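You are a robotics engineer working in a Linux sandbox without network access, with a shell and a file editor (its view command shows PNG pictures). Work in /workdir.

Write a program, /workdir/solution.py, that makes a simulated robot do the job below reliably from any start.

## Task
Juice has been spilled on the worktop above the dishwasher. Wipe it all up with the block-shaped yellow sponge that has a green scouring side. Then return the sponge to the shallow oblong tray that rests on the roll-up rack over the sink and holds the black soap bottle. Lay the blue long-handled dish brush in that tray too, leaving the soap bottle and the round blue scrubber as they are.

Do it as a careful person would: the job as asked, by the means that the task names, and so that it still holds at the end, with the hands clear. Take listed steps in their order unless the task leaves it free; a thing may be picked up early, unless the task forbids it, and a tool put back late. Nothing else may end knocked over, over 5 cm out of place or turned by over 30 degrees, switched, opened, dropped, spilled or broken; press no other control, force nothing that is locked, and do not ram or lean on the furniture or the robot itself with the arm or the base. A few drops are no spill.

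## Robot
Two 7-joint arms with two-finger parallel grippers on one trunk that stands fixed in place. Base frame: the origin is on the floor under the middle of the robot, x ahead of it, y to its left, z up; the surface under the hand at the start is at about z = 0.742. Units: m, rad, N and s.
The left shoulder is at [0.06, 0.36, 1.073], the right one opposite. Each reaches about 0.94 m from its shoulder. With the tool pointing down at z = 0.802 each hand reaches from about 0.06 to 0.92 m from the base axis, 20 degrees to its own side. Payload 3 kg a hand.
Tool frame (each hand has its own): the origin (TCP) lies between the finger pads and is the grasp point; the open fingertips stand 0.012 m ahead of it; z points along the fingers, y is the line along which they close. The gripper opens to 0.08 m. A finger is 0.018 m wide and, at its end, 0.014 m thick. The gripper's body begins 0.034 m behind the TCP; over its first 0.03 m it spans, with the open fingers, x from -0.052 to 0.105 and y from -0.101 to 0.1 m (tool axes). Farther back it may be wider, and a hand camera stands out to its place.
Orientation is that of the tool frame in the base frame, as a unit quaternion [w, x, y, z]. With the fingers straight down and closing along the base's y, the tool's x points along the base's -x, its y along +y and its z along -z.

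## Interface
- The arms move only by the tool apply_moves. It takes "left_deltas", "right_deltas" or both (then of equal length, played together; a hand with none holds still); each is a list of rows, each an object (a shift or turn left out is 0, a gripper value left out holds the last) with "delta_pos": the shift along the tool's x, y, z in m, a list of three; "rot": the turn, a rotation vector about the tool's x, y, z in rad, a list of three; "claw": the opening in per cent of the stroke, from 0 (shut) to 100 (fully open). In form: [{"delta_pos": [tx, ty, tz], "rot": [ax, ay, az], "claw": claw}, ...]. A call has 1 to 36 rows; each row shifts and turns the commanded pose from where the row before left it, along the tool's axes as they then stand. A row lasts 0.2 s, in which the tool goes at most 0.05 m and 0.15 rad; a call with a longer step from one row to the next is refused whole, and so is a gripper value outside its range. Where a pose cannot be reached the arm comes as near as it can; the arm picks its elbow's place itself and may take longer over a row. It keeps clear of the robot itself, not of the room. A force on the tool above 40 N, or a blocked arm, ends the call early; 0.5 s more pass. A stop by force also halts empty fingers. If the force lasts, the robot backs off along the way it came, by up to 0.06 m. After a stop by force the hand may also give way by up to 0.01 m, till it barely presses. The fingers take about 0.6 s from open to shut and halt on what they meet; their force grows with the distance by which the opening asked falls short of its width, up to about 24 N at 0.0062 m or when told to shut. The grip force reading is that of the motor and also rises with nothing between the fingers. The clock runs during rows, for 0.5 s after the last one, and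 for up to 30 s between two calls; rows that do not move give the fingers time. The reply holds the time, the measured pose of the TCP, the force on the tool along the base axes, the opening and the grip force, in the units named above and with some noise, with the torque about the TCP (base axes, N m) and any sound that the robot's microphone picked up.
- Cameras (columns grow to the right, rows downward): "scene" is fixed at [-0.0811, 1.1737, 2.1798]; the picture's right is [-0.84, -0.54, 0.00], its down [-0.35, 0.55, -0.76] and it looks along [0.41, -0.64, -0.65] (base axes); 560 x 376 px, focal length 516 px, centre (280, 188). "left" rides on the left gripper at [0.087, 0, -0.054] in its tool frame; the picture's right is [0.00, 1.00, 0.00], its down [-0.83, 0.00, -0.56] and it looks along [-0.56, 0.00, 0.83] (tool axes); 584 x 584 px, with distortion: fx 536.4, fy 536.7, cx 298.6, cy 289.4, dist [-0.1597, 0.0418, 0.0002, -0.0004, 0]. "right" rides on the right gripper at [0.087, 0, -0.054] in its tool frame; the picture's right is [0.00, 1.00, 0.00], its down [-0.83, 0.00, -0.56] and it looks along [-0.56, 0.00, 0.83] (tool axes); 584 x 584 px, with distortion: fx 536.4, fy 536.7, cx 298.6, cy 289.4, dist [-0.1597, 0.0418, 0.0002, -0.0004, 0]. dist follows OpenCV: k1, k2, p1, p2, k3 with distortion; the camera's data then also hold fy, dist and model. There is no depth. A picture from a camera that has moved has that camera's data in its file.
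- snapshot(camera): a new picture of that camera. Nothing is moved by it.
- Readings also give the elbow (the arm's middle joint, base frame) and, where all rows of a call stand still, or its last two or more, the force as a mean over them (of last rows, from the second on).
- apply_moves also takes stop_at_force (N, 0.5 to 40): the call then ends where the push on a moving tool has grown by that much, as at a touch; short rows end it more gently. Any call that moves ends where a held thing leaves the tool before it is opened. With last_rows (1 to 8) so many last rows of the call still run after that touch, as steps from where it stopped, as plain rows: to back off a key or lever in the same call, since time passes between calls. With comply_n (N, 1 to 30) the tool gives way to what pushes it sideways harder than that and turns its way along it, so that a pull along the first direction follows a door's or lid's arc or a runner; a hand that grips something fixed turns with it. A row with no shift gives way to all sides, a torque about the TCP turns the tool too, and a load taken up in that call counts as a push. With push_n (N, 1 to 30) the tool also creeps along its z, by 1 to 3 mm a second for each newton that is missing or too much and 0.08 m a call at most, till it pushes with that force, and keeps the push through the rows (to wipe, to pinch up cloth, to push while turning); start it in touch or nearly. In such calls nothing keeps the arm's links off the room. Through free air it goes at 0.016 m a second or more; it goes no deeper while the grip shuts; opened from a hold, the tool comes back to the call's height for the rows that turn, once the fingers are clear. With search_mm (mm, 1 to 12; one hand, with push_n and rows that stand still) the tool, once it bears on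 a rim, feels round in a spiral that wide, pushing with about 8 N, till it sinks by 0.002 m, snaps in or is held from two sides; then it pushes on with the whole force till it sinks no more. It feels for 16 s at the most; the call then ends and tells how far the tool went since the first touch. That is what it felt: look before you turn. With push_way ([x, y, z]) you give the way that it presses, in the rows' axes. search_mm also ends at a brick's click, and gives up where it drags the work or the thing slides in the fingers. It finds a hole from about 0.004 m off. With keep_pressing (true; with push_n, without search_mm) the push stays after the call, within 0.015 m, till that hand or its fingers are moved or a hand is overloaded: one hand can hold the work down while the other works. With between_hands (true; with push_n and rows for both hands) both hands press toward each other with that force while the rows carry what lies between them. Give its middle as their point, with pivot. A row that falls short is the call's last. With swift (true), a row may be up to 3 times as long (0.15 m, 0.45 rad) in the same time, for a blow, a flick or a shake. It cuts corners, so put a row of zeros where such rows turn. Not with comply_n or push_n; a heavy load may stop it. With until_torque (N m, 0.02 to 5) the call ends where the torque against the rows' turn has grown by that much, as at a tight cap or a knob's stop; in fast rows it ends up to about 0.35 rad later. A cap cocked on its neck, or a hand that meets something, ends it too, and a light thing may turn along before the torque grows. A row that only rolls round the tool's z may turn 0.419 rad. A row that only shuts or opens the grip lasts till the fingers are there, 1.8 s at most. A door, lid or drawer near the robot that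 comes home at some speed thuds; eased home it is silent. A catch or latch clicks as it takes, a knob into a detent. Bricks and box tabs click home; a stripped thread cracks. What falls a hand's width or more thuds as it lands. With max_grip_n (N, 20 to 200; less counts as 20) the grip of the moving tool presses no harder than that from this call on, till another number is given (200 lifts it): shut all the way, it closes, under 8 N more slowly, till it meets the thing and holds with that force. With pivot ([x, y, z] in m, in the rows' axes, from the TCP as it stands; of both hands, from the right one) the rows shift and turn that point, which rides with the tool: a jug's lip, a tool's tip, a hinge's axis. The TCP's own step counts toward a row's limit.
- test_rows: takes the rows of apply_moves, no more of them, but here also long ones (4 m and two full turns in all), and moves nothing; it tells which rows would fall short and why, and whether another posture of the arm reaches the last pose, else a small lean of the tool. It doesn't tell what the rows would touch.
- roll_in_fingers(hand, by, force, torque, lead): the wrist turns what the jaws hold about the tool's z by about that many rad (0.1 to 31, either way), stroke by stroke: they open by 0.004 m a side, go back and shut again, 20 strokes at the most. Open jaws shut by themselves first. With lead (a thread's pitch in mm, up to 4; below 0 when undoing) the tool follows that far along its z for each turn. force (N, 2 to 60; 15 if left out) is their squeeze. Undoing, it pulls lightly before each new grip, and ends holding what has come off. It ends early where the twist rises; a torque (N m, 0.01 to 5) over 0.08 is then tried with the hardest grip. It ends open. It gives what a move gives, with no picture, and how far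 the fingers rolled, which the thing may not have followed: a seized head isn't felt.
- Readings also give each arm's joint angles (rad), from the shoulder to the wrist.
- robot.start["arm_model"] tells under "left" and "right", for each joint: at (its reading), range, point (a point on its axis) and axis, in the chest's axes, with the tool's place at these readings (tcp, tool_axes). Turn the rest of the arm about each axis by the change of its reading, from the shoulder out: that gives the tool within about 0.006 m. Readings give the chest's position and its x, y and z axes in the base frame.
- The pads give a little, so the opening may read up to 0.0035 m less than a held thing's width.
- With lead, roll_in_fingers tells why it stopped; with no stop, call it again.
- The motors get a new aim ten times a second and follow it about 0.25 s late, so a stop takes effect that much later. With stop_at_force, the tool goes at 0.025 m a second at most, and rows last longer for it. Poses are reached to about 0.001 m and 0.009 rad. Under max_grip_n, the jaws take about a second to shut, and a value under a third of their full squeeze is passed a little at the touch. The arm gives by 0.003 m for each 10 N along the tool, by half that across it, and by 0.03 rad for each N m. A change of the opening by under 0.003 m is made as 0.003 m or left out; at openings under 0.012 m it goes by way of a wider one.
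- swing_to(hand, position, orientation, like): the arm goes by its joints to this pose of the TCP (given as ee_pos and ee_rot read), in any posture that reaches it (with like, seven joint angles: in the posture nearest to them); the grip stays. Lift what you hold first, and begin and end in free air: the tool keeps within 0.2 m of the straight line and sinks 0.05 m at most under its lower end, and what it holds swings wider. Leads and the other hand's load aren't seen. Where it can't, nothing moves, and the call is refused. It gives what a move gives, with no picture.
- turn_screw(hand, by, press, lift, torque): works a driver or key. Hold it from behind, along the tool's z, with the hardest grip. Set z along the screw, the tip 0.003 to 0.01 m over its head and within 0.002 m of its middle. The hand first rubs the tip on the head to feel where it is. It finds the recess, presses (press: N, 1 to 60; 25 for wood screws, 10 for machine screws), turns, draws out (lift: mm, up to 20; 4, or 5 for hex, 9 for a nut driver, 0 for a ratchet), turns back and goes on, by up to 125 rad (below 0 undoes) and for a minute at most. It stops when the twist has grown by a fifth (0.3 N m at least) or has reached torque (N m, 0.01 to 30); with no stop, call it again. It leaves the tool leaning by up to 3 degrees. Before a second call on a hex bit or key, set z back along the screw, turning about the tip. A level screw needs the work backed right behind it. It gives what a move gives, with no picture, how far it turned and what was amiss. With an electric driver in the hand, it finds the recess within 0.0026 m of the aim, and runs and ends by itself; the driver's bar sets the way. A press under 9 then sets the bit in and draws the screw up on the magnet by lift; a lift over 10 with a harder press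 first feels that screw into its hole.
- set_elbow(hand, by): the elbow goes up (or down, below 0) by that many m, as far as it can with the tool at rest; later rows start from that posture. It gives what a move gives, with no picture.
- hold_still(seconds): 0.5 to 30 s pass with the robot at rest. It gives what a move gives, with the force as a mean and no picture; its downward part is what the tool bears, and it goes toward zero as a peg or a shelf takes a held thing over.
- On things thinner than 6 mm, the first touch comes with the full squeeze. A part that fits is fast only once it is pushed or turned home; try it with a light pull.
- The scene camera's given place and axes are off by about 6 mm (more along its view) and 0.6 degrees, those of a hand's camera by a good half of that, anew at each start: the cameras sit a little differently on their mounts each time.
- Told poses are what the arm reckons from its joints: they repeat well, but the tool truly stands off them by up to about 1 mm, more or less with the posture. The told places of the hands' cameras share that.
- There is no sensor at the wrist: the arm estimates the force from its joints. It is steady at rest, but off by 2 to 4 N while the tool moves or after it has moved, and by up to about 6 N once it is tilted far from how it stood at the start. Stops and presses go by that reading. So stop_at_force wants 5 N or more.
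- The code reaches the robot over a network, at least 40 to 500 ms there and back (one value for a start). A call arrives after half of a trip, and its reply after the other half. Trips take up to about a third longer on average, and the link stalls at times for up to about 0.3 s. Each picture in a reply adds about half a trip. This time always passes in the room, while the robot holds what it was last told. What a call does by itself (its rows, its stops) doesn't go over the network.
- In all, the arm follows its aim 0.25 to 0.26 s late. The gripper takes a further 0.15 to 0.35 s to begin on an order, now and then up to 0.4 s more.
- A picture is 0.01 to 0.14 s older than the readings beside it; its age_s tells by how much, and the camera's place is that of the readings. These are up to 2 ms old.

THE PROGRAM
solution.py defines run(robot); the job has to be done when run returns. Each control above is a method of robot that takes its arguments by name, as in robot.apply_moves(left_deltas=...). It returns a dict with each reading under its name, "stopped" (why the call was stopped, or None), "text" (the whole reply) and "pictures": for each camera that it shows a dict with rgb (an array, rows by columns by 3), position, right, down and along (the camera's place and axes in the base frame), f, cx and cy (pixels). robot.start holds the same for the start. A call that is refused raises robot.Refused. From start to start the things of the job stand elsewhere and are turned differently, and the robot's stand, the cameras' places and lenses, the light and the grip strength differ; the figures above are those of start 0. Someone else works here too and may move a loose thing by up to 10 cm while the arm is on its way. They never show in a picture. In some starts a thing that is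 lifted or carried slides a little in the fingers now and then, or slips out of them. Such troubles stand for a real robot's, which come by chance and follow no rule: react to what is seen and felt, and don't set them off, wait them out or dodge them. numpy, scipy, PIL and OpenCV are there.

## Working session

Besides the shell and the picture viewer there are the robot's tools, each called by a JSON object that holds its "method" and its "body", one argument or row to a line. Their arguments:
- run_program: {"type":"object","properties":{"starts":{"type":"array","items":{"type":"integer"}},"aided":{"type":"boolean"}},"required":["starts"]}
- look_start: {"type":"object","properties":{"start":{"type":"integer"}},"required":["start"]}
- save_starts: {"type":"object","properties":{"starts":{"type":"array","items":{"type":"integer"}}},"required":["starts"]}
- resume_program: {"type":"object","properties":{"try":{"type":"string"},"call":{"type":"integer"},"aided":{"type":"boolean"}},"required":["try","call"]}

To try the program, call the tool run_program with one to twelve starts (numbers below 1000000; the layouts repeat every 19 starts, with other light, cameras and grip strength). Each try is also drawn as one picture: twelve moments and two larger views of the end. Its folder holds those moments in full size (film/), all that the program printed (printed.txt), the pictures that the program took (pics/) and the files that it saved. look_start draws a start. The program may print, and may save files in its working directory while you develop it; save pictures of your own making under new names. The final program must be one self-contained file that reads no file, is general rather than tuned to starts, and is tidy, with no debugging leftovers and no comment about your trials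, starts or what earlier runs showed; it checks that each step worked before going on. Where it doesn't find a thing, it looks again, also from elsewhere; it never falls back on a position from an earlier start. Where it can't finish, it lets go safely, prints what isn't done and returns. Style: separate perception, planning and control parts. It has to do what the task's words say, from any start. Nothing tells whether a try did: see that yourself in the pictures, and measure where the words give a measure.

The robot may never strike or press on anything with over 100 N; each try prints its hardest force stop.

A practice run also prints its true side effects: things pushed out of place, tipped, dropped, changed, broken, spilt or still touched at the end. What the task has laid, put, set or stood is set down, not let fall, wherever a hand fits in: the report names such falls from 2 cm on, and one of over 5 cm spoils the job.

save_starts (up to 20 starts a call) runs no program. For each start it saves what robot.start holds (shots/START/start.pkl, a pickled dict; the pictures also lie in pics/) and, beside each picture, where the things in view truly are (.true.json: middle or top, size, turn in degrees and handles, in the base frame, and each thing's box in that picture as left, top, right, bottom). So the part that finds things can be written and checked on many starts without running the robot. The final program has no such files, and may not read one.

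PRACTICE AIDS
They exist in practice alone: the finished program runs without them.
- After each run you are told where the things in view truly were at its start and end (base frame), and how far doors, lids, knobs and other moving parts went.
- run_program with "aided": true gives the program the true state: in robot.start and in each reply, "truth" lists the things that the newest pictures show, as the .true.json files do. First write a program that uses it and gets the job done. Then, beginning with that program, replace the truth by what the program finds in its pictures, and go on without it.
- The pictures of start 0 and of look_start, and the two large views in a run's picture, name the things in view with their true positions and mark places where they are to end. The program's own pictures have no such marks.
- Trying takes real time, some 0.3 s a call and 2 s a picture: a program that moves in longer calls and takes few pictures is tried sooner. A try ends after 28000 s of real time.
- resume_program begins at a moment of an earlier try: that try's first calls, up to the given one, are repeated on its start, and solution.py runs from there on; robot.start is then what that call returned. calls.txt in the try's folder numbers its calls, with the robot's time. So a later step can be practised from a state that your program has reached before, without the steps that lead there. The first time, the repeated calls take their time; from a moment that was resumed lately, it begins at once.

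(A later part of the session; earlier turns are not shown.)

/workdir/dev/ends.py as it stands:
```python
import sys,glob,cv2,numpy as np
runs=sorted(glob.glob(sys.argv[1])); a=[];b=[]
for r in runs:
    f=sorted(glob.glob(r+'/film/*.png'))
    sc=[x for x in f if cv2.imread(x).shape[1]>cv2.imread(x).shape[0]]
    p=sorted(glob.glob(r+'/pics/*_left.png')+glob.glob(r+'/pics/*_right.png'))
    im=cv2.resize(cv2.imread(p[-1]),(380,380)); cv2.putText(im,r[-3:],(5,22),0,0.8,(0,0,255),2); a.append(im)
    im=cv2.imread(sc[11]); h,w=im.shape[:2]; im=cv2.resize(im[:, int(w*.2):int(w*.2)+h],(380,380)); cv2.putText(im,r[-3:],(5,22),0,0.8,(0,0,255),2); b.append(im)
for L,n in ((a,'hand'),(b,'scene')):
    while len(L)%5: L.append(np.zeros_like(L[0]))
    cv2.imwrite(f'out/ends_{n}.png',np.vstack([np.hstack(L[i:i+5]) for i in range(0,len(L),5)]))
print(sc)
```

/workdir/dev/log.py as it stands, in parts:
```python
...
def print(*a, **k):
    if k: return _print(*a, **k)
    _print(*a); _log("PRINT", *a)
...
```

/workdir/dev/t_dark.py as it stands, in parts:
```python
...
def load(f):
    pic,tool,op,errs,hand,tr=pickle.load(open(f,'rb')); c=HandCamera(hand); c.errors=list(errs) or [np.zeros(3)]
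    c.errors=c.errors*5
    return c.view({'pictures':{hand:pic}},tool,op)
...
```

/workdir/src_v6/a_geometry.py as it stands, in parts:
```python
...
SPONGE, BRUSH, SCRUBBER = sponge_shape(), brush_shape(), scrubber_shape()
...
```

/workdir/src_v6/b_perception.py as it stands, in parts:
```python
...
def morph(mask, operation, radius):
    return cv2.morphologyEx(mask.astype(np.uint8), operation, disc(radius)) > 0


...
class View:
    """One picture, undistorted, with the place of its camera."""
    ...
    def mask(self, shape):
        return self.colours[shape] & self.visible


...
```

View /workdir/out/ends_hand.png

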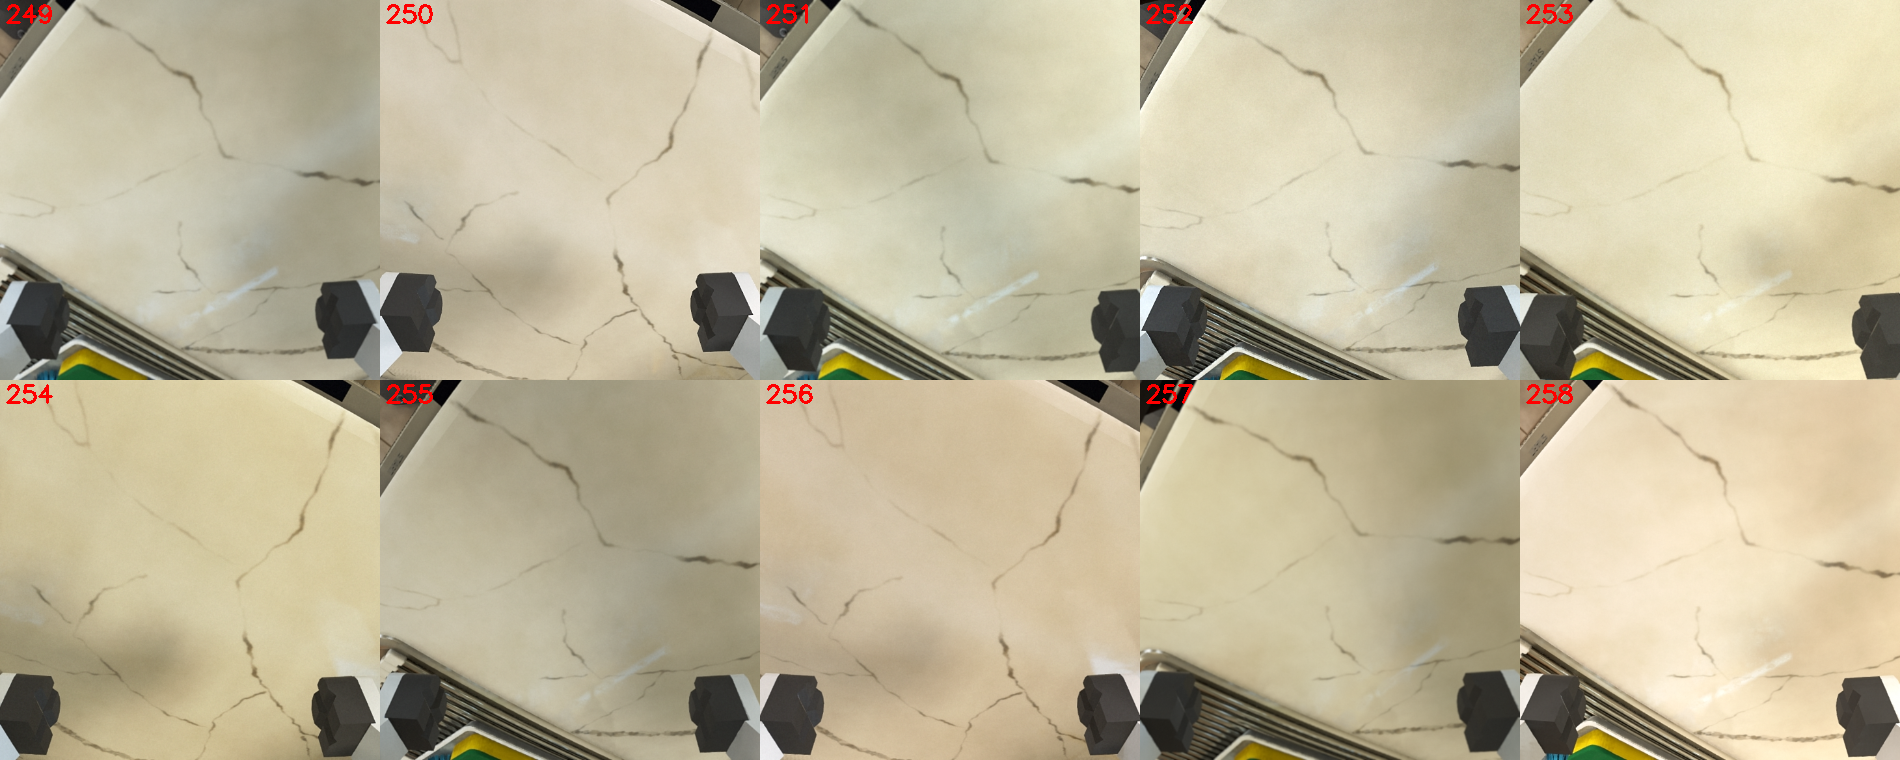

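View /workdir/out/ends_scene.png

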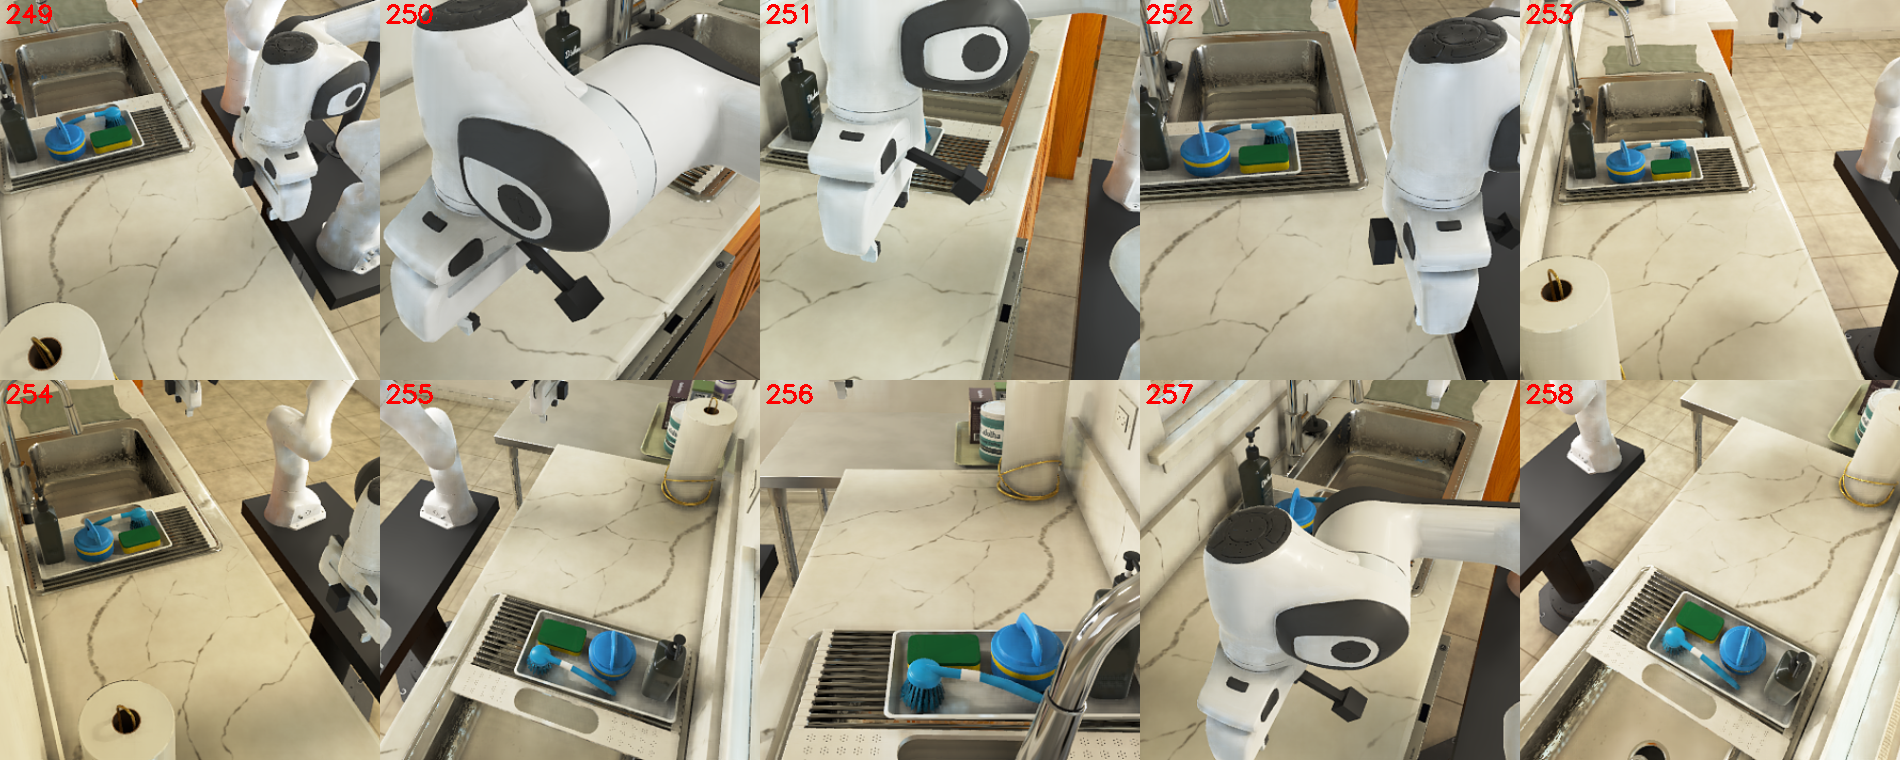

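{"method": "run_program", "body": {
  "starts": [259,260,261,262,263,264,265,266,267]
}}

```text
start 259: the program ran to its end; ended at 237 s after 133 calls; force stops 0; side effects: none; picture: runs/026_start259/film.png
truly, at the start (base frame, m): sponge middle [0.58, 0.3, 0.929]; dish brush middle [0.742, 0.011, 0.94], turned -36.0 degrees; scrubber grip middle [0.778, -0.188, 1.0], turned -78.0 degrees; rack rod middle [0.703, -0.202, 0.925], turned to -0.0 degrees (shut 0.0, open 42.0); rack rod middle [0.703, -0.217, 0.925], turned to -0.0 degrees (shut 0.0, open 42.0); rack rod middle [0.703, -0.187, 0.925], turned to 0.0 degrees (shut 0.0, open 42.0); rack rod middle [0.703, -0.232, 0.925], turned to 0.0 degrees (shut 0.0, open 42.0); rack rod middle [0.703, -0.172, 0.925], turned to 0.0 degrees (shut 0.0, open 42.0); pot scrubber middle [0.778, -0.188, 0.953]; rack rod middle [0.703, -0.247, 0.925], turned to -0.0 degrees (shut 0.0, open 42.0); rack rod middle [0.703, -0.157, 0.925], turned to 0.0 degrees (shut 0.0, open 42.0); rack rod middle [0.703, -0.262, 0.925], turned to 0.0 degrees (shut 0.0, open 42.0); sponge tray middle [0.757, -0.203, 0.938], turned -88.0 degrees; rack rod middle [0.703, -0.142, 0.925], turned to -0.0 degrees (shut 0.0, open 42.0); rack rod middle [0.703, -0.278, 0.925], turned to -0.0 degrees (shut 0.0, open 42.0); rack rod middle [0.703, -0.127, 0.925], turned to -0.0 degrees (shut 0.0, open 42.0)
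truly, at the end (base frame, m): sponge middle [0.653, -0.177, 0.946]; dish brush middle [0.707, -0.253, 0.958], turned 177.0 degrees; pull-down spray head middle [0.741, -0.506, 1.174], slid to -0.0 (shut 0.0, open 0.058); roll-up drying rack middle [0.703, -0.338, 0.924], turned -90.0 degrees; rack rod middle [0.703, -0.293, 0.925], turned to -0.0 degrees (shut 0.0, open 42.0); rack rod middle [0.703, -0.278, 0.925], turned to -0.0 degrees (shut 0.0, open 42.0); rack rod middle [0.703, -0.262, 0.925], turned to 0.0 degrees (shut 0.0, open 42.0); rack rod middle [0.703, -0.247, 0.925], turned to -0.0 degrees (shut 0.0, open 42.0); rack rod middle [0.703, -0.232, 0.925], turned to -0.0 degrees (shut 0.0, open 42.0); rack rod middle [0.703, -0.217, 0.925], turned to 0.0 degrees (shut 0.0, open 42.0)
truly, parts that move: rack rod turns from 0 (shut) to 42 (open) degrees: -0 at the start, -0 to -0 on the way, -0 at the end; rack rod turns from 0 (shut) to 42 (open) degrees: -0 at the start, -0 to -0 on the way, 0 at the end; rack rod turns from 0 (shut) to 42 (open) degrees: 0 at the start, 0 to 0 on the way, -0 at the end; rack rod turns from 0 (shut) to 42 (open) degrees: 0 at the start, 0 to 0 on the way, -0 at the end; rack rod turns from 0 (shut) to 42 (open) degrees: 0 at the start, 0 to 0 on the way, 0 at the end; rack rod turns from 0 (shut) to 42 (open) degrees: -0 at the start, -0 to -0 on the way, -0 at the end; rack rod turns from 0 (shut) to 42 (open) degrees: 0 at the start, 0 to 0 on the way, 0 at the end; rack rod turns from 0 (shut) to 42 (open) degrees: 0 at the start, 0 to 0 on the way, 0 at the end
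done: the juice is wiped up, the sponge and the brush lie in the tray

start 260: the program ran to its end; ended at 311 s after 184 calls; force stops 0; side effects: none; picture: runs/026_start260/film.png
truly, at the start (base frame, m): sponge middle [0.48, 0.3, 0.929]; sponge tray top [0.657, -0.203, 0.932], turned -90.0 degrees; dish brush middle [0.681, 0.233, 0.94], turned -140.0 degrees; scrubber grip middle [0.678, -0.188, 1.0], turned -78.0 degrees; rack rod middle [0.603, -0.217, 0.925], turned to -0.0 degrees (shut 0.0, open 42.0); rack rod middle [0.603, -0.202, 0.925], turned to -0.0 degrees (shut 0.0, open 42.0); rack rod middle [0.603, -0.232, 0.925], turned to 0.0 degrees (shut 0.0, open 42.0); rack rod middle [0.603, -0.187, 0.925], turned to 0.0 degrees (shut 0.0, open 42.0); rack rod middle [0.603, -0.247, 0.925], turned to -0.0 degrees (shut 0.0, open 42.0); rack rod middle [0.603, -0.172, 0.925], turned to 0.0 degrees (shut 0.0, open 42.0); rack rod middle [0.603, -0.262, 0.925], turned to 0.0 degrees (shut 0.0, open 42.0); rack rod middle [0.603, -0.157, 0.925], turned to 0.0 degrees (shut 0.0, open 42.0); rack rod middle [0.603, -0.278, 0.925], turned to -0.0 degrees (shut 0.0, open 42.0); pot scrubber middle [0.678, -0.188, 0.953]; soap pump middle [0.792, -0.216, 1.147], slid to -0.0 (shut 0.0, open 0.011); rack rod middle [0.603, -0.142, 0.925], turned to -0.0 degrees (shut 0.0, open 42.0)
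truly, at the end (base frame, m): sponge middle [0.553, -0.175, 0.946]; sponge tray top [0.657, -0.203, 0.932], turned -90.0 degrees; dish brush middle [0.609, -0.255, 0.958], turned 174.0 degrees; pull-down spray head middle [0.641, -0.506, 1.174], slid to -0.0 (shut 0.0, open 0.058); roll-up drying rack middle [0.603, -0.338, 0.924], turned -90.0 degrees; tap spout middle [0.763, -0.506, 1.251], turned to 0.0 degrees (shut 0.0, open 35.0); rack rod middle [0.603, -0.293, 0.925], turned to -0.0 degrees (shut 0.0, open 42.0); rack rod middle [0.603, -0.278, 0.925], turned to -0.0 degrees (shut 0.0, open 42.0); rack rod middle [0.603, -0.262, 0.925], turned to 0.0 degrees (shut 0.0, open 42.0); rack rod middle [0.603, -0.247, 0.925], turned to -0.0 degrees (shut 0.0, open 42.0); paper towel roll middle [0.766, 0.512, 1.062], turned -90.0 degrees; rack rod middle [0.603, -0.232, 0.925], turned to -0.0 degrees (shut 0.0, open 42.0); rack rod middle [0.603, -0.217, 0.925], turned to 0.0 degrees (shut 0.0, open 42.0); rack rod middle [0.603, -0.202, 0.925], turned to -0.0 degrees (shut 0.0, open 42.0); rack rod middle [0.603, -0.187, 0.925], turned to -0.0 degrees (shut 0.0, open 42.0); scrubber grip middle [0.678, -0.188, 1.0], turned -78.0 degrees
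truly, parts that move: rack rod turns from 0 (shut) to 42 (open) degrees: -0 at the start, -0 to -0 on the way, 0 at the end; rack rod turns from 0 (shut) to 42 (open) degrees: -0 at the start, -0 to -0 on the way, -0 at the end; rack rod turns from 0 (shut) to 42 (open) degrees: 0 at the start, 0 to 0 on the way, -0 at the end; rack rod turns from 0 (shut) to 42 (open) degrees: 0 at the start, 0 to 0 on the way, -0 at the end; rack rod turns from 0 (shut) to 42 (open) degrees: -0 at the start, -0 to -0 on the way, -0 at the end; rack rod turns from 0 (shut) to 42 (open) degrees: 0 at the start, 0 to 0 on the way, 0 at the end; rack rod turns from 0 (shut) to 42 (open) degrees: 0 at the start, 0 to 0 on the way, 0 at the end; rack rod turns from 0 (shut) to 42 (open) degrees: 0 at the start, 0 to 0 on the way, 0 at the end
trying again: the right arm was stopped in row 6 (right hand): the held thing left the tool; the commanded pose is now the measured one
trying again: the right arm was stopped in row 6 (right hand): the held thing left the tool; the commanded pose is now the measured one
done: the juice is wiped up, the sponge and the brush lie in the tray

start 261: the program ran to its end; ended at 226 s after 143 calls; force stops 0; side effects: none; picture: runs/026_start261/film.png
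truly, at the start (base frame, m): sponge middle [0.53, 0.3, 0.929]; dish brush middle [0.593, 0.028, 0.94], turned 74.0 degrees; pull-down spray head middle [0.691, -0.506, 1.174], slid to -0.0 (shut 0.0, open 0.058); soap pump middle [0.842, -0.216, 1.147], slid to -0.0 (shut 0.0, open 0.011); scrubber grip middle [0.728, -0.188, 1.0], turned -78.0 degrees; rack rod middle [0.653, -0.293, 0.925], turned to -0.0 degrees (shut 0.0, open 42.0); rack rod middle [0.653, -0.278, 0.925], turned to -0.0 degrees (shut 0.0, open 42.0); rack rod middle [0.653, -0.262, 0.925], turned to 0.0 degrees (shut 0.0, open 42.0); roll-up drying rack middle [0.653, -0.338, 0.924], turned -90.0 degrees; rack rod middle [0.653, -0.247, 0.925], turned to -0.0 degrees (shut 0.0, open 42.0); rack rod middle [0.653, -0.232, 0.925], turned to 0.0 degrees (shut 0.0, open 42.0); tap spout middle [0.813, -0.506, 1.251], turned to 0.0 degrees (shut 0.0, open 35.0); rack rod middle [0.653, -0.217, 0.925], turned to -0.0 degrees (shut 0.0, open 42.0); pot scrubber middle [0.728, -0.188, 0.953]; rack rod middle [0.653, -0.202, 0.925], turned to -0.0 degrees (shut 0.0, open 42.0); sponge tray middle [0.707, -0.203, 0.938], turned -88.0 degrees
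truly, at the end (base frame, m): sponge middle [0.603, -0.175, 0.946]; dish brush middle [0.654, -0.253, 0.958], turned 175.0 degrees; pull-down spray head middle [0.691, -0.506, 1.174], slid to -0.0 (shut 0.0, open 0.058); roll-up drying rack middle [0.653, -0.338, 0.924], turned -90.0 degrees; rack rod middle [0.653, -0.293, 0.925], turned to -0.0 degrees (shut 0.0, open 42.0); rack rod middle [0.653, -0.278, 0.925], turned to -0.0 degrees (shut 0.0, open 42.0); rack rod middle [0.653, -0.262, 0.925], turned to 0.0 degrees (shut 0.0, open 42.0); tap spout middle [0.813, -0.506, 1.251], turned to 0.0 degrees (shut 0.0, open 35.0); rack rod middle [0.653, -0.247, 0.925], turned to -0.0 degrees (shut 0.0, open 42.0); rack rod middle [0.653, -0.232, 0.925], turned to -0.0 degrees (shut 0.0, open 42.0); rack rod middle [0.653, -0.217, 0.925], turned to 0.0 degrees (shut 0.0, open 42.0); paper towel roll middle [0.816, 0.512, 1.062], turned -90.0 degrees; rack rod middle [0.653, -0.202, 0.925], turned to -0.0 degrees (shut 0.0, open 42.0); rack rod middle [0.653, -0.187, 0.925], turned to -0.0 degrees (shut 0.0, open 42.0); rack rod middle [0.653, -0.172, 0.925], turned to 0.0 degrees (shut 0.0, open 42.0)
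truly, parts that move: pull-down spray head slides from 0 (shut) to 58 (open) mm: -0 at the start, -0 to -0 on the way, -0 at the end; soap pump slides from 0 (shut) to 11 (open) mm: -0 at the start, -0 to -0 on the way, -0 at the end; rack rod turns from 0 (shut) to 42 (open) degrees: -0 at the start, -0 to -0 on the way, -0 at the end; rack rod turns from 0 (shut) to 42 (open) degrees: -0 at the start, -0 to -0 on the way, -0 at the end; rack rod turns from 0 (shut) to 42 (open) degrees: 0 at the start, 0 to 0 on the way, 0 at the end; rack rod turns from 0 (shut) to 42 (open) degrees: -0 at the start, -0 to -0 on the way, -0 at the end; rack rod turns from 0 (shut) to 42 (open) degrees: 0 at the start, 0 to 0 on the way, -0 at the end; tap spout turns from 0 (shut) to 35 (open) degrees: 0 at the start, 0 to 0 on the way, 0 at the end
done: the juice is wiped up, the sponge and the brush lie in the tray

start 262: the program ran to its end; ended at 265 s after 164 calls; force stops 0; side effects: none; picture: runs/026_start262/film.png
truly, at the start (base frame, m): sponge middle [0.73, 0.35, 0.929]; sponge tray top [0.907, -0.153, 0.932], turned -90.0 degrees; dish brush middle [0.98, 0.217, 0.94], turned 168.0 degrees; rack rod middle [0.853, -0.152, 0.925], turned to -0.0 degrees (shut 0.0, open 42.0); rack rod middle [0.853, -0.137, 0.925], turned to 0.0 degrees (shut 0.0, open 42.0); rack rod middle [0.853, -0.167, 0.925], turned to -0.0 degrees (shut 0.0, open 42.0); rack rod middle [0.853, -0.122, 0.925], turned to 0.0 degrees (shut 0.0, open 42.0); rack rod middle [0.853, -0.182, 0.925], turned to 0.0 degrees (shut 0.0, open 42.0); rack rod middle [0.853, -0.107, 0.925], turned to 0.0 degrees (shut 0.0, open 42.0); rack rod middle [0.853, -0.197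, 0.925], turned to -0.0 degrees (shut 0.0, open 42.0); rack rod middle [0.853, -0.092, 0.925], turned to -0.0 degrees (shut 0.0, open 42.0); rack rod middle [0.853, -0.212, 0.925], turned to 0.0 degrees (shut 0.0, open 42.0); rack rod middle [0.853, -0.077, 0.925], turned to -0.0 degrees (shut 0.0, open 42.0); rack rod middle [0.853, -0.228, 0.925], turned to -0.0 degrees (shut 0.0, open 42.0); rack rod middle [0.853, -0.061, 0.925], turned to 0.0 degrees (shut 0.0, open 42.0); rack rod middle [0.853, -0.243, 0.925], turned to -0.0 degrees (shut 0.0, open 42.0)
truly, at the end (base frame, m): sponge middle [0.803, -0.128, 0.946]; sponge tray top [0.907, -0.153, 0.932], turned -90.0 degrees; dish brush middle [0.859, -0.208, 0.958], turned 176.0 degrees
truly, parts that move: rack rod turns from 0 (shut) to 42 (open) degrees: -0 at the start, -0 to -0 on the way, -0 at the end; rack rod turns from 0 (shut) to 42 (open) degrees: 0 at the start, 0 to 0 on the way, -0 at the end; rack rod turns from 0 (shut) to 42 (open) degrees: -0 at the start, -0 to -0 on the way, 0 at the end; rack rod turns from 0 (shut) to 42 (open) degrees: 0 at the start, 0 to 0 on the way, 0 at the end; rack rod turns from 0 (shut) to 42 (open) degrees: 0 at the start, 0 to 0 on the way, -0 at the end; rack rod turns from 0 (shut) to 42 (open) degrees: 0 at the start, 0 to 0 on the way, 0 at the end; rack rod turns from 0 (shut) to 42 (open) degrees: -0 at the start, -0 to -0 on the way, -0 at the end; rack rod turns from 0 (shut) to 42 (open) degrees: -0 at the start, -0 to -0 on the way, -0 at the end
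done: the juice is wiped up, the sponge and the brush lie in the tray

start 263: the program ran to its end; ended at 278 s after 141 calls; force stops 0; side effects: none; picture: runs/026_start263/film.png
truly, at the start (base frame, m): sponge middle [0.58, 0.3, 0.929]; sponge tray top [0.757, -0.203, 0.932], turned -90.0 degrees; dish brush middle [0.699, 0.094, 0.94], turned -138.0 degrees; scrubber grip middle [0.778, -0.188, 1.0], turned -78.0 degrees; rack rod middle [0.703, -0.293, 0.925], turned to -0.0 degrees (shut 0.0, open 42.0); rack rod middle [0.703, -0.278, 0.925], turned to -0.0 degrees (shut 0.0, open 42.0); rack rod middle [0.703, -0.262, 0.925], turned to 0.0 degrees (shut 0.0, open 42.0); rack rod middle [0.703, -0.247, 0.925], turned to -0.0 degrees (shut 0.0, open 42.0); roll-up drying rack middle [0.703, -0.338, 0.924], turned -90.0 degrees; rack rod middle [0.703, -0.232, 0.925], turned to 0.0 degrees (shut 0.0, open 42.0); rack rod middle [0.703, -0.217, 0.925], turned to -0.0 degrees (shut 0.0, open 42.0); tap spout middle [0.863, -0.506, 1.251], turned to 0.0 degrees (shut 0.0, open 35.0); rack rod middle [0.703, -0.202, 0.925], turned to -0.0 degrees (shut 0.0, open 42.0); rack rod middle [0.703, -0.187, 0.925], turned to 0.0 degrees (shut 0.0, open 42.0); rack rod middle [0.703, -0.172, 0.925], turned to 0.0 degrees (shut 0.0, open 42.0); pot scrubber middle [0.778, -0.188, 0.953]
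truly, at the end (base frame, m): sponge middle [0.654, -0.176, 0.946]; dish brush middle [0.707, -0.257, 0.958], turned 174.0 degrees; pull-down spray head middle [0.741, -0.506, 1.174], slid to -0.0 (shut 0.0, open 0.058); roll-up drying rack middle [0.703, -0.338, 0.924], turned -90.0 degrees; rack rod middle [0.703, -0.293, 0.925], turned to -0.0 degrees (shut 0.0, open 42.0); rack rod middle [0.703, -0.278, 0.925], turned to -0.0 degrees (shut 0.0, open 42.0); rack rod middle [0.703, -0.262, 0.925], turned to 0.0 degrees (shut 0.0, open 42.0); rack rod middle [0.703, -0.247, 0.925], turned to -0.0 degrees (shut 0.0, open 42.0); rack rod middle [0.703, -0.232, 0.925], turned to -0.0 degrees (shut 0.0, open 42.0); rack rod middle [0.703, -0.217, 0.925], turned to 0.0 degrees (shut 0.0, open 42.0)
truly, parts that move: rack rod turns from 0 (shut) to 42 (open) degrees: -0 at the start, -0 to -0 on the way, -0 at the end; rack rod turns from 0 (shut) to 42 (open) degrees: -0 at the start, -0 to -0 on the way, -0 at the end; rack rod turns from 0 (shut) to 42 (open) degrees: 0 at the start, 0 to 0 on the way, 0 at the end; rack rod turns from 0 (shut) to 42 (open) degrees: -0 at the start, -0 to -0 on the way, -0 at the end; rack rod turns from 0 (shut) to 42 (open) degrees: 0 at the start, 0 to 0 on the way, -0 at the end; rack rod turns from 0 (shut) to 42 (open) degrees: -0 at the start, -0 to -0 on the way, 0 at the end; tap spout turns from 0 (shut) to 35 (open) degrees: 0 at the start, 0 to 0 on the way, 0 at the end; rack rod turns from 0 (shut) to 42 (open) degrees: -0 at the start, -0 to -0 on the way, -0 at the end
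done: the juice is wiped up, the sponge and the brush lie in the tray

start 264: the program ran to its end; ended at 208 s after 139 calls; force stops 0; side effects: none; picture: runs/026_start264/film.png
truly, at the start (base frame, m): sponge middle [0.58, 0.3, 0.929]; sponge tray top [0.757, -0.203, 0.932], turned -90.0 degrees; dish brush middle [0.839, -0.007, 0.94], turned 163.0 degrees; rack rod middle [0.703, -0.217, 0.925], turned to -0.0 degrees (shut 0.0, open 42.0); rack rod middle [0.703, -0.202, 0.925], turned to -0.0 degrees (shut 0.0, open 42.0); rack rod middle [0.703, -0.232, 0.925], turned to 0.0 degrees (shut 0.0, open 42.0); rack rod middle [0.703, -0.187, 0.925], turned to 0.0 degrees (shut 0.0, open 42.0); rack rod middle [0.703, -0.247, 0.925], turned to -0.0 degrees (shut 0.0, open 42.0); rack rod middle [0.703, -0.172, 0.925], turned to 0.0 degrees (shut 0.0, open 42.0); rack rod middle [0.703, -0.262, 0.925], turned to 0.0 degrees (shut 0.0, open 42.0); rack rod middle [0.703, -0.157, 0.925], turned to 0.0 degrees (shut 0.0, open 42.0); rack rod middle [0.703, -0.278, 0.925], turned to -0.0 degrees (shut 0.0, open 42.0); rack rod middle [0.703, -0.142, 0.925], turned to -0.0 degrees (shut 0.0, open 42.0); rack rod middle [0.703, -0.293, 0.925], turned to -0.0 degrees (shut 0.0, open 42.0); rack rod middle [0.703, -0.127, 0.925], turned to -0.0 degrees (shut 0.0, open 42.0); rack rod middle [0.703, -0.111, 0.925], turned to 0.0 degrees (shut 0.0, open 42.0)
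truly, at the end (base frame, m): sponge middle [0.652, -0.175, 0.946]; dish brush middle [0.719, -0.255, 0.958], turned 176.0 degrees; roll-up drying rack middle [0.703, -0.338, 0.924], turned -90.0 degrees; rack rod middle [0.703, -0.293, 0.925], turned to -0.0 degrees (shut 0.0, open 42.0); rack rod middle [0.703, -0.278, 0.925], turned to -0.0 degrees (shut 0.0, open 42.0); rack rod middle [0.703, -0.262, 0.925], turned to 0.0 degrees (shut 0.0, open 42.0); rack rod middle [0.703, -0.247, 0.925], turned to -0.0 degrees (shut 0.0, open 42.0); rack rod middle [0.703, -0.232, 0.925], turned to -0.0 degrees (shut 0.0, open 42.0); rack rod middle [0.703, -0.217, 0.925], turned to 0.0 degrees (shut 0.0, open 42.0)
truly, parts that move: rack rod turns from 0 (shut) to 42 (open) degrees: -0 at the start, -0 to -0 on the way, 0 at the end; rack rod turns from 0 (shut) to 42 (open) degrees: -0 at the start, -0 to -0 on the way, -0 at the end; rack rod turns from 0 (shut) to 42 (open) degrees: 0 at the start, 0 to 0 on the way, -0 at the end; rack rod turns from 0 (shut) to 42 (open) degrees: 0 at the start, 0 to 0 on the way, -0 at the end; rack rod turns from 0 (shut) to 42 (open) degrees: -0 at the start, -0 to -0 on the way, -0 at the end; rack rod turns from 0 (shut) to 42 (open) degrees: 0 at the start, 0 to 0 on the way, 0 at the end; rack rod turns from 0 (shut) to 42 (open) degrees: 0 at the start, 0 to 0 on the way, 0 at the end; rack rod turns from 0 (shut) to 42 (open) degrees: 0 at the start, 0 to 0 on the way, 0 at the end
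done: the juice is wiped up, the sponge and the brush lie in the tray

start 265: the program ran to its end; ended at 271 s after 171 calls; force stops 0; side effects: none; picture: runs/026_start265/film.png
truly, at the start (base frame, m): sponge middle [0.58, 0.3, 0.929]; sponge tray top [0.757, -0.203, 0.932], turned -90.0 degrees; dish brush middle [0.714, 0.303, 0.94], turned -93.0 degrees; rack rod middle [0.703, -0.142, 0.925], turned to -0.0 degrees (shut 0.0, open 42.0); rack rod middle [0.703, -0.157, 0.925], turned to 0.0 degrees (shut 0.0, open 42.0); rack rod middle [0.703, -0.127, 0.925], turned to -0.0 degrees (shut 0.0, open 42.0); rack rod middle [0.703, -0.172, 0.925], turned to 0.0 degrees (shut 0.0, open 42.0); rack rod middle [0.703, -0.111, 0.925], turned to 0.0 degrees (shut 0.0, open 42.0); scrubber grip middle [0.778, -0.188, 1.0], turned -78.0 degrees; rack rod middle [0.703, -0.187, 0.925], turned to 0.0 degrees (shut 0.0, open 42.0); rack rod middle [0.703, -0.096, 0.925], turned to -0.0 degrees (shut 0.0, open 42.0); rack rod middle [0.703, -0.202, 0.925], turned to -0.0 degrees (shut 0.0, open 42.0); rack rod middle [0.703, -0.217, 0.925], turned to -0.0 degrees (shut 0.0, open 42.0); rack rod middle [0.703, -0.232, 0.925], turned to 0.0 degrees (shut 0.0, open 42.0); rack rod middle [0.703, -0.247, 0.925], turned to -0.0 degrees (shut 0.0, open 42.0); rack rod middle [0.703, -0.262, 0.925], turned to 0.0 degrees (shut 0.0, open 42.0)
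truly, at the end (base frame, m): sponge middle [0.654, -0.177, 0.946]; dish brush middle [0.714, -0.261, 0.958], turned 174.0 degrees; pull-down spray head middle [0.741, -0.506, 1.174], slid to -0.0 (shut 0.0, open 0.058); roll-up drying rack middle [0.703, -0.338, 0.924], turned -90.0 degrees; rack rod middle [0.703, -0.293, 0.925], turned to -0.0 degrees (shut 0.0, open 42.0); rack rod middle [0.703, -0.278, 0.925], turned to -0.0 degrees (shut 0.0, open 42.0); rack rod middle [0.703, -0.262, 0.925], turned to 0.0 degrees (shut 0.0, open 42.0); rack rod middle [0.703, -0.247, 0.925], turned to -0.0 degrees (shut 0.0, open 42.0); rack rod middle [0.703, -0.232, 0.925], turned to -0.0 degrees (shut 0.0, open 42.0); rack rod middle [0.703, -0.217, 0.925], turned to 0.0 degrees (shut 0.0, open 42.0)
truly, parts that move: rack rod turns from 0 (shut) to 42 (open) degrees: -0 at the start, -0 to -0 on the way, -0 at the end; rack rod turns from 0 (shut) to 42 (open) degrees: 0 at the start, 0 to 0 on the way, 0 at the end; rack rod turns from 0 (shut) to 42 (open) degrees: -0 at the start, -0 to -0 on the way, -0 at the end; rack rod turns from 0 (shut) to 42 (open) degrees: 0 at the start, 0 to 0 on the way, 0 at the end; rack rod turns from 0 (shut) to 42 (open) degrees: 0 at the start, 0 to 0 on the way, 0 at the end; rack rod turns from 0 (shut) to 42 (open) degrees: 0 at the start, 0 to 0 on the way, -0 at the end; rack rod turns from 0 (shut) to 42 (open) degrees: -0 at the start, -0 to -0 on the way, -0 at the end; rack rod turns from 0 (shut) to 42 (open) degrees: -0 at the start, -0 to -0 on the way, -0 at the end
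done: the juice is wiped up, the sponge and the brush lie in the tray

start 266: the program ran to its end; ended at 248 s after 148 calls; force stops 0; side effects: none; picture: runs/026_start266/film.png
truly, at the start (base frame, m): sponge middle [0.58, 0.35, 0.929]; sponge tray top [0.757, -0.153, 0.932], turned -90.0 degrees; dish brush middle [0.769, 0.334, 0.94], turned -159.0 degrees; rack rod middle [0.703, -0.182, 0.925], turned to 0.0 degrees (shut 0.0, open 42.0); rack rod middle [0.703, -0.167, 0.925], turned to -0.0 degrees (shut 0.0, open 42.0); rack rod middle [0.703, -0.197, 0.925], turned to -0.0 degrees (shut 0.0, open 42.0); scrubber grip middle [0.778, -0.138, 1.0], turned -78.0 degrees; rack rod middle [0.703, -0.152, 0.925], turned to -0.0 degrees (shut 0.0, open 42.0); rack rod middle [0.703, -0.212, 0.925], turned to 0.0 degrees (shut 0.0, open 42.0); rack rod middle [0.703, -0.137, 0.925], turned to 0.0 degrees (shut 0.0, open 42.0); rack rod middle [0.703, -0.228, 0.925], turned to -0.0 degrees (shut 0.0, open 42.0); rack rod middle [0.703, -0.122, 0.925], turned to 0.0 degrees (shut 0.0, open 42.0); rack rod middle [0.703, -0.243, 0.925], turned to -0.0 degrees (shut 0.0, open 42.0); rack rod middle [0.703, -0.107, 0.925], turned to 0.0 degrees (shut 0.0, open 42.0); rack rod middle [0.703, -0.092, 0.925], turned to -0.0 degrees (shut 0.0, open 42.0); rack rod middle [0.703, -0.077, 0.925], turned to -0.0 degrees (shut 0.0, open 42.0)
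truly, at the end (base frame, m): sponge middle [0.656, -0.125, 0.946]; dish brush middle [0.709, -0.217, 0.958], turned 171.0 degrees; roll-up drying rack middle [0.703, -0.287, 0.924], turned -90.0 degrees; rack rod middle [0.703, -0.242, 0.925], turned to 0.0 degrees (shut 0.0, open 42.0); rack rod middle [0.703, -0.227, 0.925], turned to 0.0 degrees (shut 0.0, open 42.0)
truly, parts that move: rack rod turns from 0 (shut) to 42 (open) degrees: 0 at the start, 0 to 0 on the way, 0 at the end; rack rod turns from 0 (shut) to 42 (open) degrees: -0 at the start, -0 to -0 on the way, -0 at the end; rack rod turns from 0 (shut) to 42 (open) degrees: -0 at the start, -0 to -0 on the way, -0 at the end; rack rod turns from 0 (shut) to 42 (open) degrees: -0 at the start, -0 to -0 on the way, -0 at the end; rack rod turns from 0 (shut) to 42 (open) degrees: 0 at the start, 0 to 0 on the way, 0 at the end; rack rod turns from 0 (shut) to 42 (open) degrees: 0 at the start, 0 to 0 on the way, 0 at the end; rack rod turns from 0 (shut) to 42 (open) degrees: -0 at the start, -0 to -0 on the way, -0 at the end; rack rod turns from 0 (shut) to 42 (open) degrees: 0 at the start, 0 to 0 on the way, -0 at the end
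done: the juice is wiped up, the sponge and the brush lie in the tray

start 267: the program ran to its end; ended at 318 s after 196 calls; force stops 0; side effects: none; picture: runs/026_start267/film.png
truly, at the start (base frame, m): sponge middle [0.58, 0.3, 0.929]; sponge tray top [0.757, -0.203, 0.932], turned -90.0 degrees; dish brush middle [0.84, 0.295, 0.94], turned -139.0 degrees; rack rod middle [0.703, -0.247, 0.925], turned to -0.0 degrees (shut 0.0, open 42.0); rack rod middle [0.703, -0.262, 0.925], turned to 0.0 degrees (shut 0.0, open 42.0); rack rod middle [0.703, -0.232, 0.925], turned to 0.0 degrees (shut 0.0, open 42.0); rack rod middle [0.703, -0.278, 0.925], turned to -0.0 degrees (shut 0.0, open 42.0); rack rod middle [0.703, -0.217, 0.925], turned to -0.0 degrees (shut 0.0, open 42.0); rack rod middle [0.703, -0.293, 0.925], turned to -0.0 degrees (shut 0.0, open 42.0); rack rod middle [0.703, -0.202, 0.925], turned to -0.0 degrees (shut 0.0, open 42.0); rack rod middle [0.703, -0.187, 0.925], turned to 0.0 degrees (shut 0.0, open 42.0); rack rod middle [0.703, -0.172, 0.925], turned to 0.0 degrees (shut 0.0, open 42.0); rack rod middle [0.703, -0.157, 0.925], turned to 0.0 degrees (shut 0.0, open 42.0); roll-up drying rack middle [0.703, -0.338, 0.924], turned -90.0 degrees; rack rod middle [0.703, -0.142, 0.925], turned to -0.0 degrees (shut 0.0, open 42.0); rack rod middle [0.703, -0.127, 0.925], turned to -0.0 degrees (shut 0.0, open 42.0)
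truly, at the end (base frame, m): sponge middle [0.652, -0.175, 0.946]; dish brush middle [0.709, -0.255, 0.958], turned 174.0 degrees; pull-down spray head middle [0.741, -0.506, 1.174], slid to -0.0 (shut 0.0, open 0.058); roll-up drying rack middle [0.703, -0.338, 0.924], turned -90.0 degrees; rack rod middle [0.703, -0.293, 0.925], turned to -0.0 degrees (shut 0.0, open 42.0); rack rod middle [0.703, -0.278, 0.925], turned to -0.0 degrees (shut 0.0, open 42.0); rack rod middle [0.703, -0.262, 0.925], turned to 0.0 degrees (shut 0.0, open 42.0); rack rod middle [0.703, -0.247, 0.925], turned to -0.0 degrees (shut 0.0, open 42.0); rack rod middle [0.703, -0.232, 0.925], turned to -0.0 degrees (shut 0.0, open 42.0); rack rod middle [0.703, -0.217, 0.925], turned to 0.0 degrees (shut 0.0, open 42.0)
truly, parts that move: rack rod turns from 0 (shut) to 42 (open) degrees: -0 at the start, -0 to -0 on the way, -0 at the end; rack rod turns from 0 (shut) to 42 (open) degrees: 0 at the start, 0 to 0 on the way, 0 at the end; rack rod turns from 0 (shut) to 42 (open) degrees: 0 at the start, 0 to 0 on the way, -0 at the end; rack rod turns from 0 (shut) to 42 (open) degrees: -0 at the start, -0 to -0 on the way, -0 at the end; rack rod turns from 0 (shut) to 42 (open) degrees: -0 at the start, -0 to -0 on the way, 0 at the end; rack rod turns from 0 (shut) to 42 (open) degrees: -0 at the start, -0 to -0 on the way, -0 at the end; rack rod turns from 0 (shut) to 42 (open) degrees: -0 at the start, -0 to -0 on the way, -0 at the end; rack rod turns from 0 (shut) to 42 (open) degrees: 0 at the start, 0 to 0 on the way, -0 at the end
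trying again: the left arm was stopped in row 7 (left hand): the held thing left the tool; the commanded pose is now the measured one
done: the juice is wiped up, the sponge and the brush lie in the tray
```

```bash
cd /workdir; python3 - <<'E'
import glob,cv2,numpy as np
p=sorted(glob.glob('runs/025_start250/pics/*_left.png')+glob.glob('runs/025_start250/pics/*_right.png'))
print(len(p)); p=p[-32:-4]
L=[]
for x in p:
    im=cv2.resize(cv2.imread(x),(250,250)); cv2.putText(im,x.split('/')[-1][:-4],(5,20),0,0.6,(0,0,255),2); L.append(im)
cv2.imwrite('out/m250.png',np.vstack([np.hstack(L[i:i+7]) for i in range(0,28,7)]))
E
```

```text
83
```

```bash
cd /workdir; python3 dev/ends.py 'runs/026_*' >/dev/null; python3 - <<'E'
import glob,cv2,numpy as np,json
# for each reported slip: the last picture before it and the first after it
rows=[]
for r in sorted(glob.glob('runs/025_*')+glob.glob('runs/026_*')):
    t=open(r+'/printed.txt').read()
    print(r, t.count('left the tool'), t.count('trying again'), '|', t.strip().split('\n')[-1][:30])
E
cmp solution.py runs/026_start267/solution.py && cmp solution.py runs/025_start249/solution.py && echo same; cat src/*.py | cmp - solution.py && echo clean
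```

```text
runs/025_start249 1 1 | done: the juice is wiped up, t
runs/025_start250 1 2 | done: the juice is wiped up, t
runs/025_start251 0 0 | done: the juice is wiped up, t
runs/025_start252 0 0 | done: the juice is wiped up, t
runs/025_start253 1 1 | done: the juice is wiped up, t
runs/025_start254 0 0 | done: the juice is wiped up, t
runs/025_start255 0 0 | done: the juice is wiped up, t
runs/025_start256 2 2 | done: the juice is wiped up, t
runs/025_start257 0 0 | done: the juice is wiped up, t
runs/025_start258 0 0 | done: the juice is wiped up, t
runs/026_start259 0 0 | done: the juice is wiped up, t
runs/026_start260 2 2 | done: the juice is wiped up, t
runs/026_start261 0 0 | done: the juice is wiped up, t
runs/026_start262 0 0 | done: the juice is wiped up, t
runs/026_start263 0 0 | done: the juice is wiped up, t
runs/026_start264 0 0 | done: the juice is wiped up, t
runs/026_start265 0 0 | done: the juice is wiped up, t
runs/026_start266 0 0 | done: the juice is wiped up, t
runs/026_start267 1 1 | done: the juice is wiped up, t
same
clean
```

View /workdir/out/m250.png

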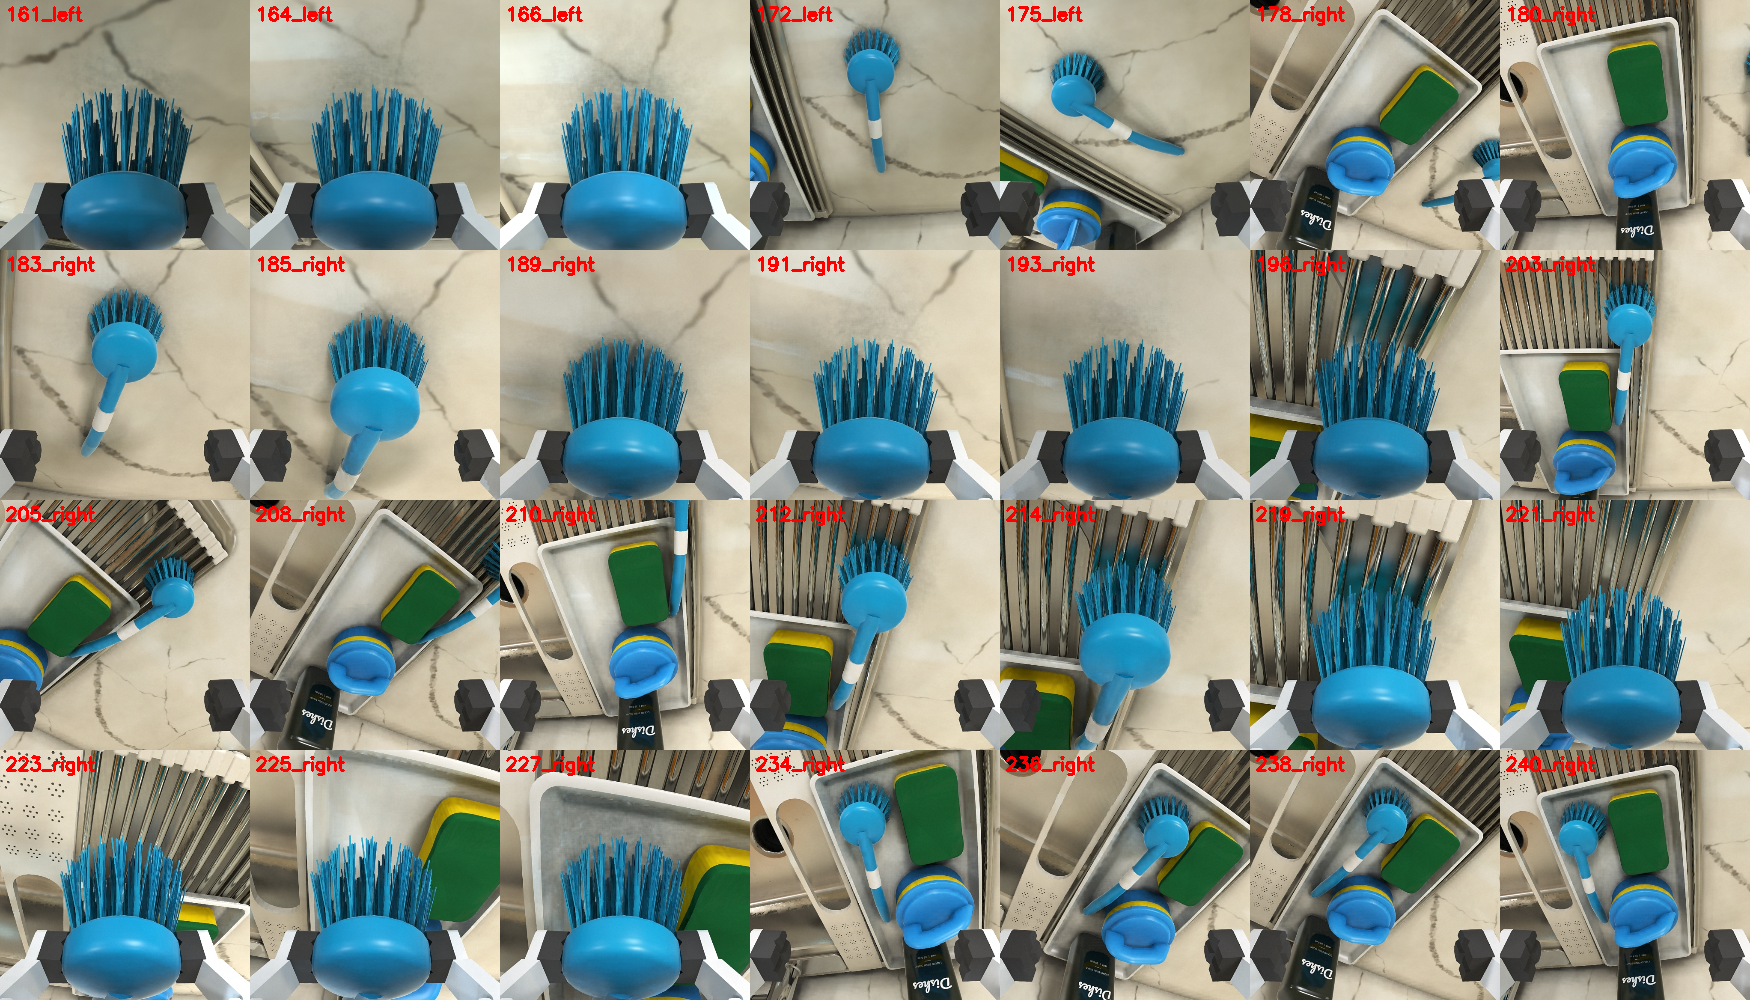

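```bash
cd /workdir; cat runs/025_start250/pics/196_right.json; cat > dev/t_refl.py <<'E'
import sys,json,glob; from PIL import Image
exec(open('src/a_geometry.py').read()+open('src/b_perception.py').read())
def V(p):
    j=json.load(open(p[:-4]+'.json')); j['rgb']=np.array(Image.open(p).convert('RGB')); 
    if 'f' not in j: j['f']=j.get('fx',j.get('focal'))
    return View(j)
L=[]
for n in (189,193,196,219,221):
    v=V(f'runs/025_start250/pics/{n}_right.png'); m=v.mask(BRUSH)
    im=(v.rgb*255).astype(np.uint8).copy(); im[m&~morph(m,cv2.MORPH_ERODE,2)]=(255,0,0); L.append(cv2.resize(im,(380,380))); print(n,m.sum())
Image.fromarray(np.hstack(L)).save('out/refl.png')
E
python3 dev/t_refl.py
```

```text
{"position": [0.4302, -0.143, 1.0243], "right": [-0.26, 0.9653, -0.025], "down": [0.6591, 0.1963, 0.726], "along": [0.7057, 0.1723, -0.6872], "f": 536.4, "cx": 298.6, "cy": 289.4, "fy": 536.7, "dist": [-0.1597, 0.0418, 0.0002, -0.0004, 0], "model": "radial", "age_s": 0.029}189 83755
193 81285
196 100433
219 102242
221 90298
```

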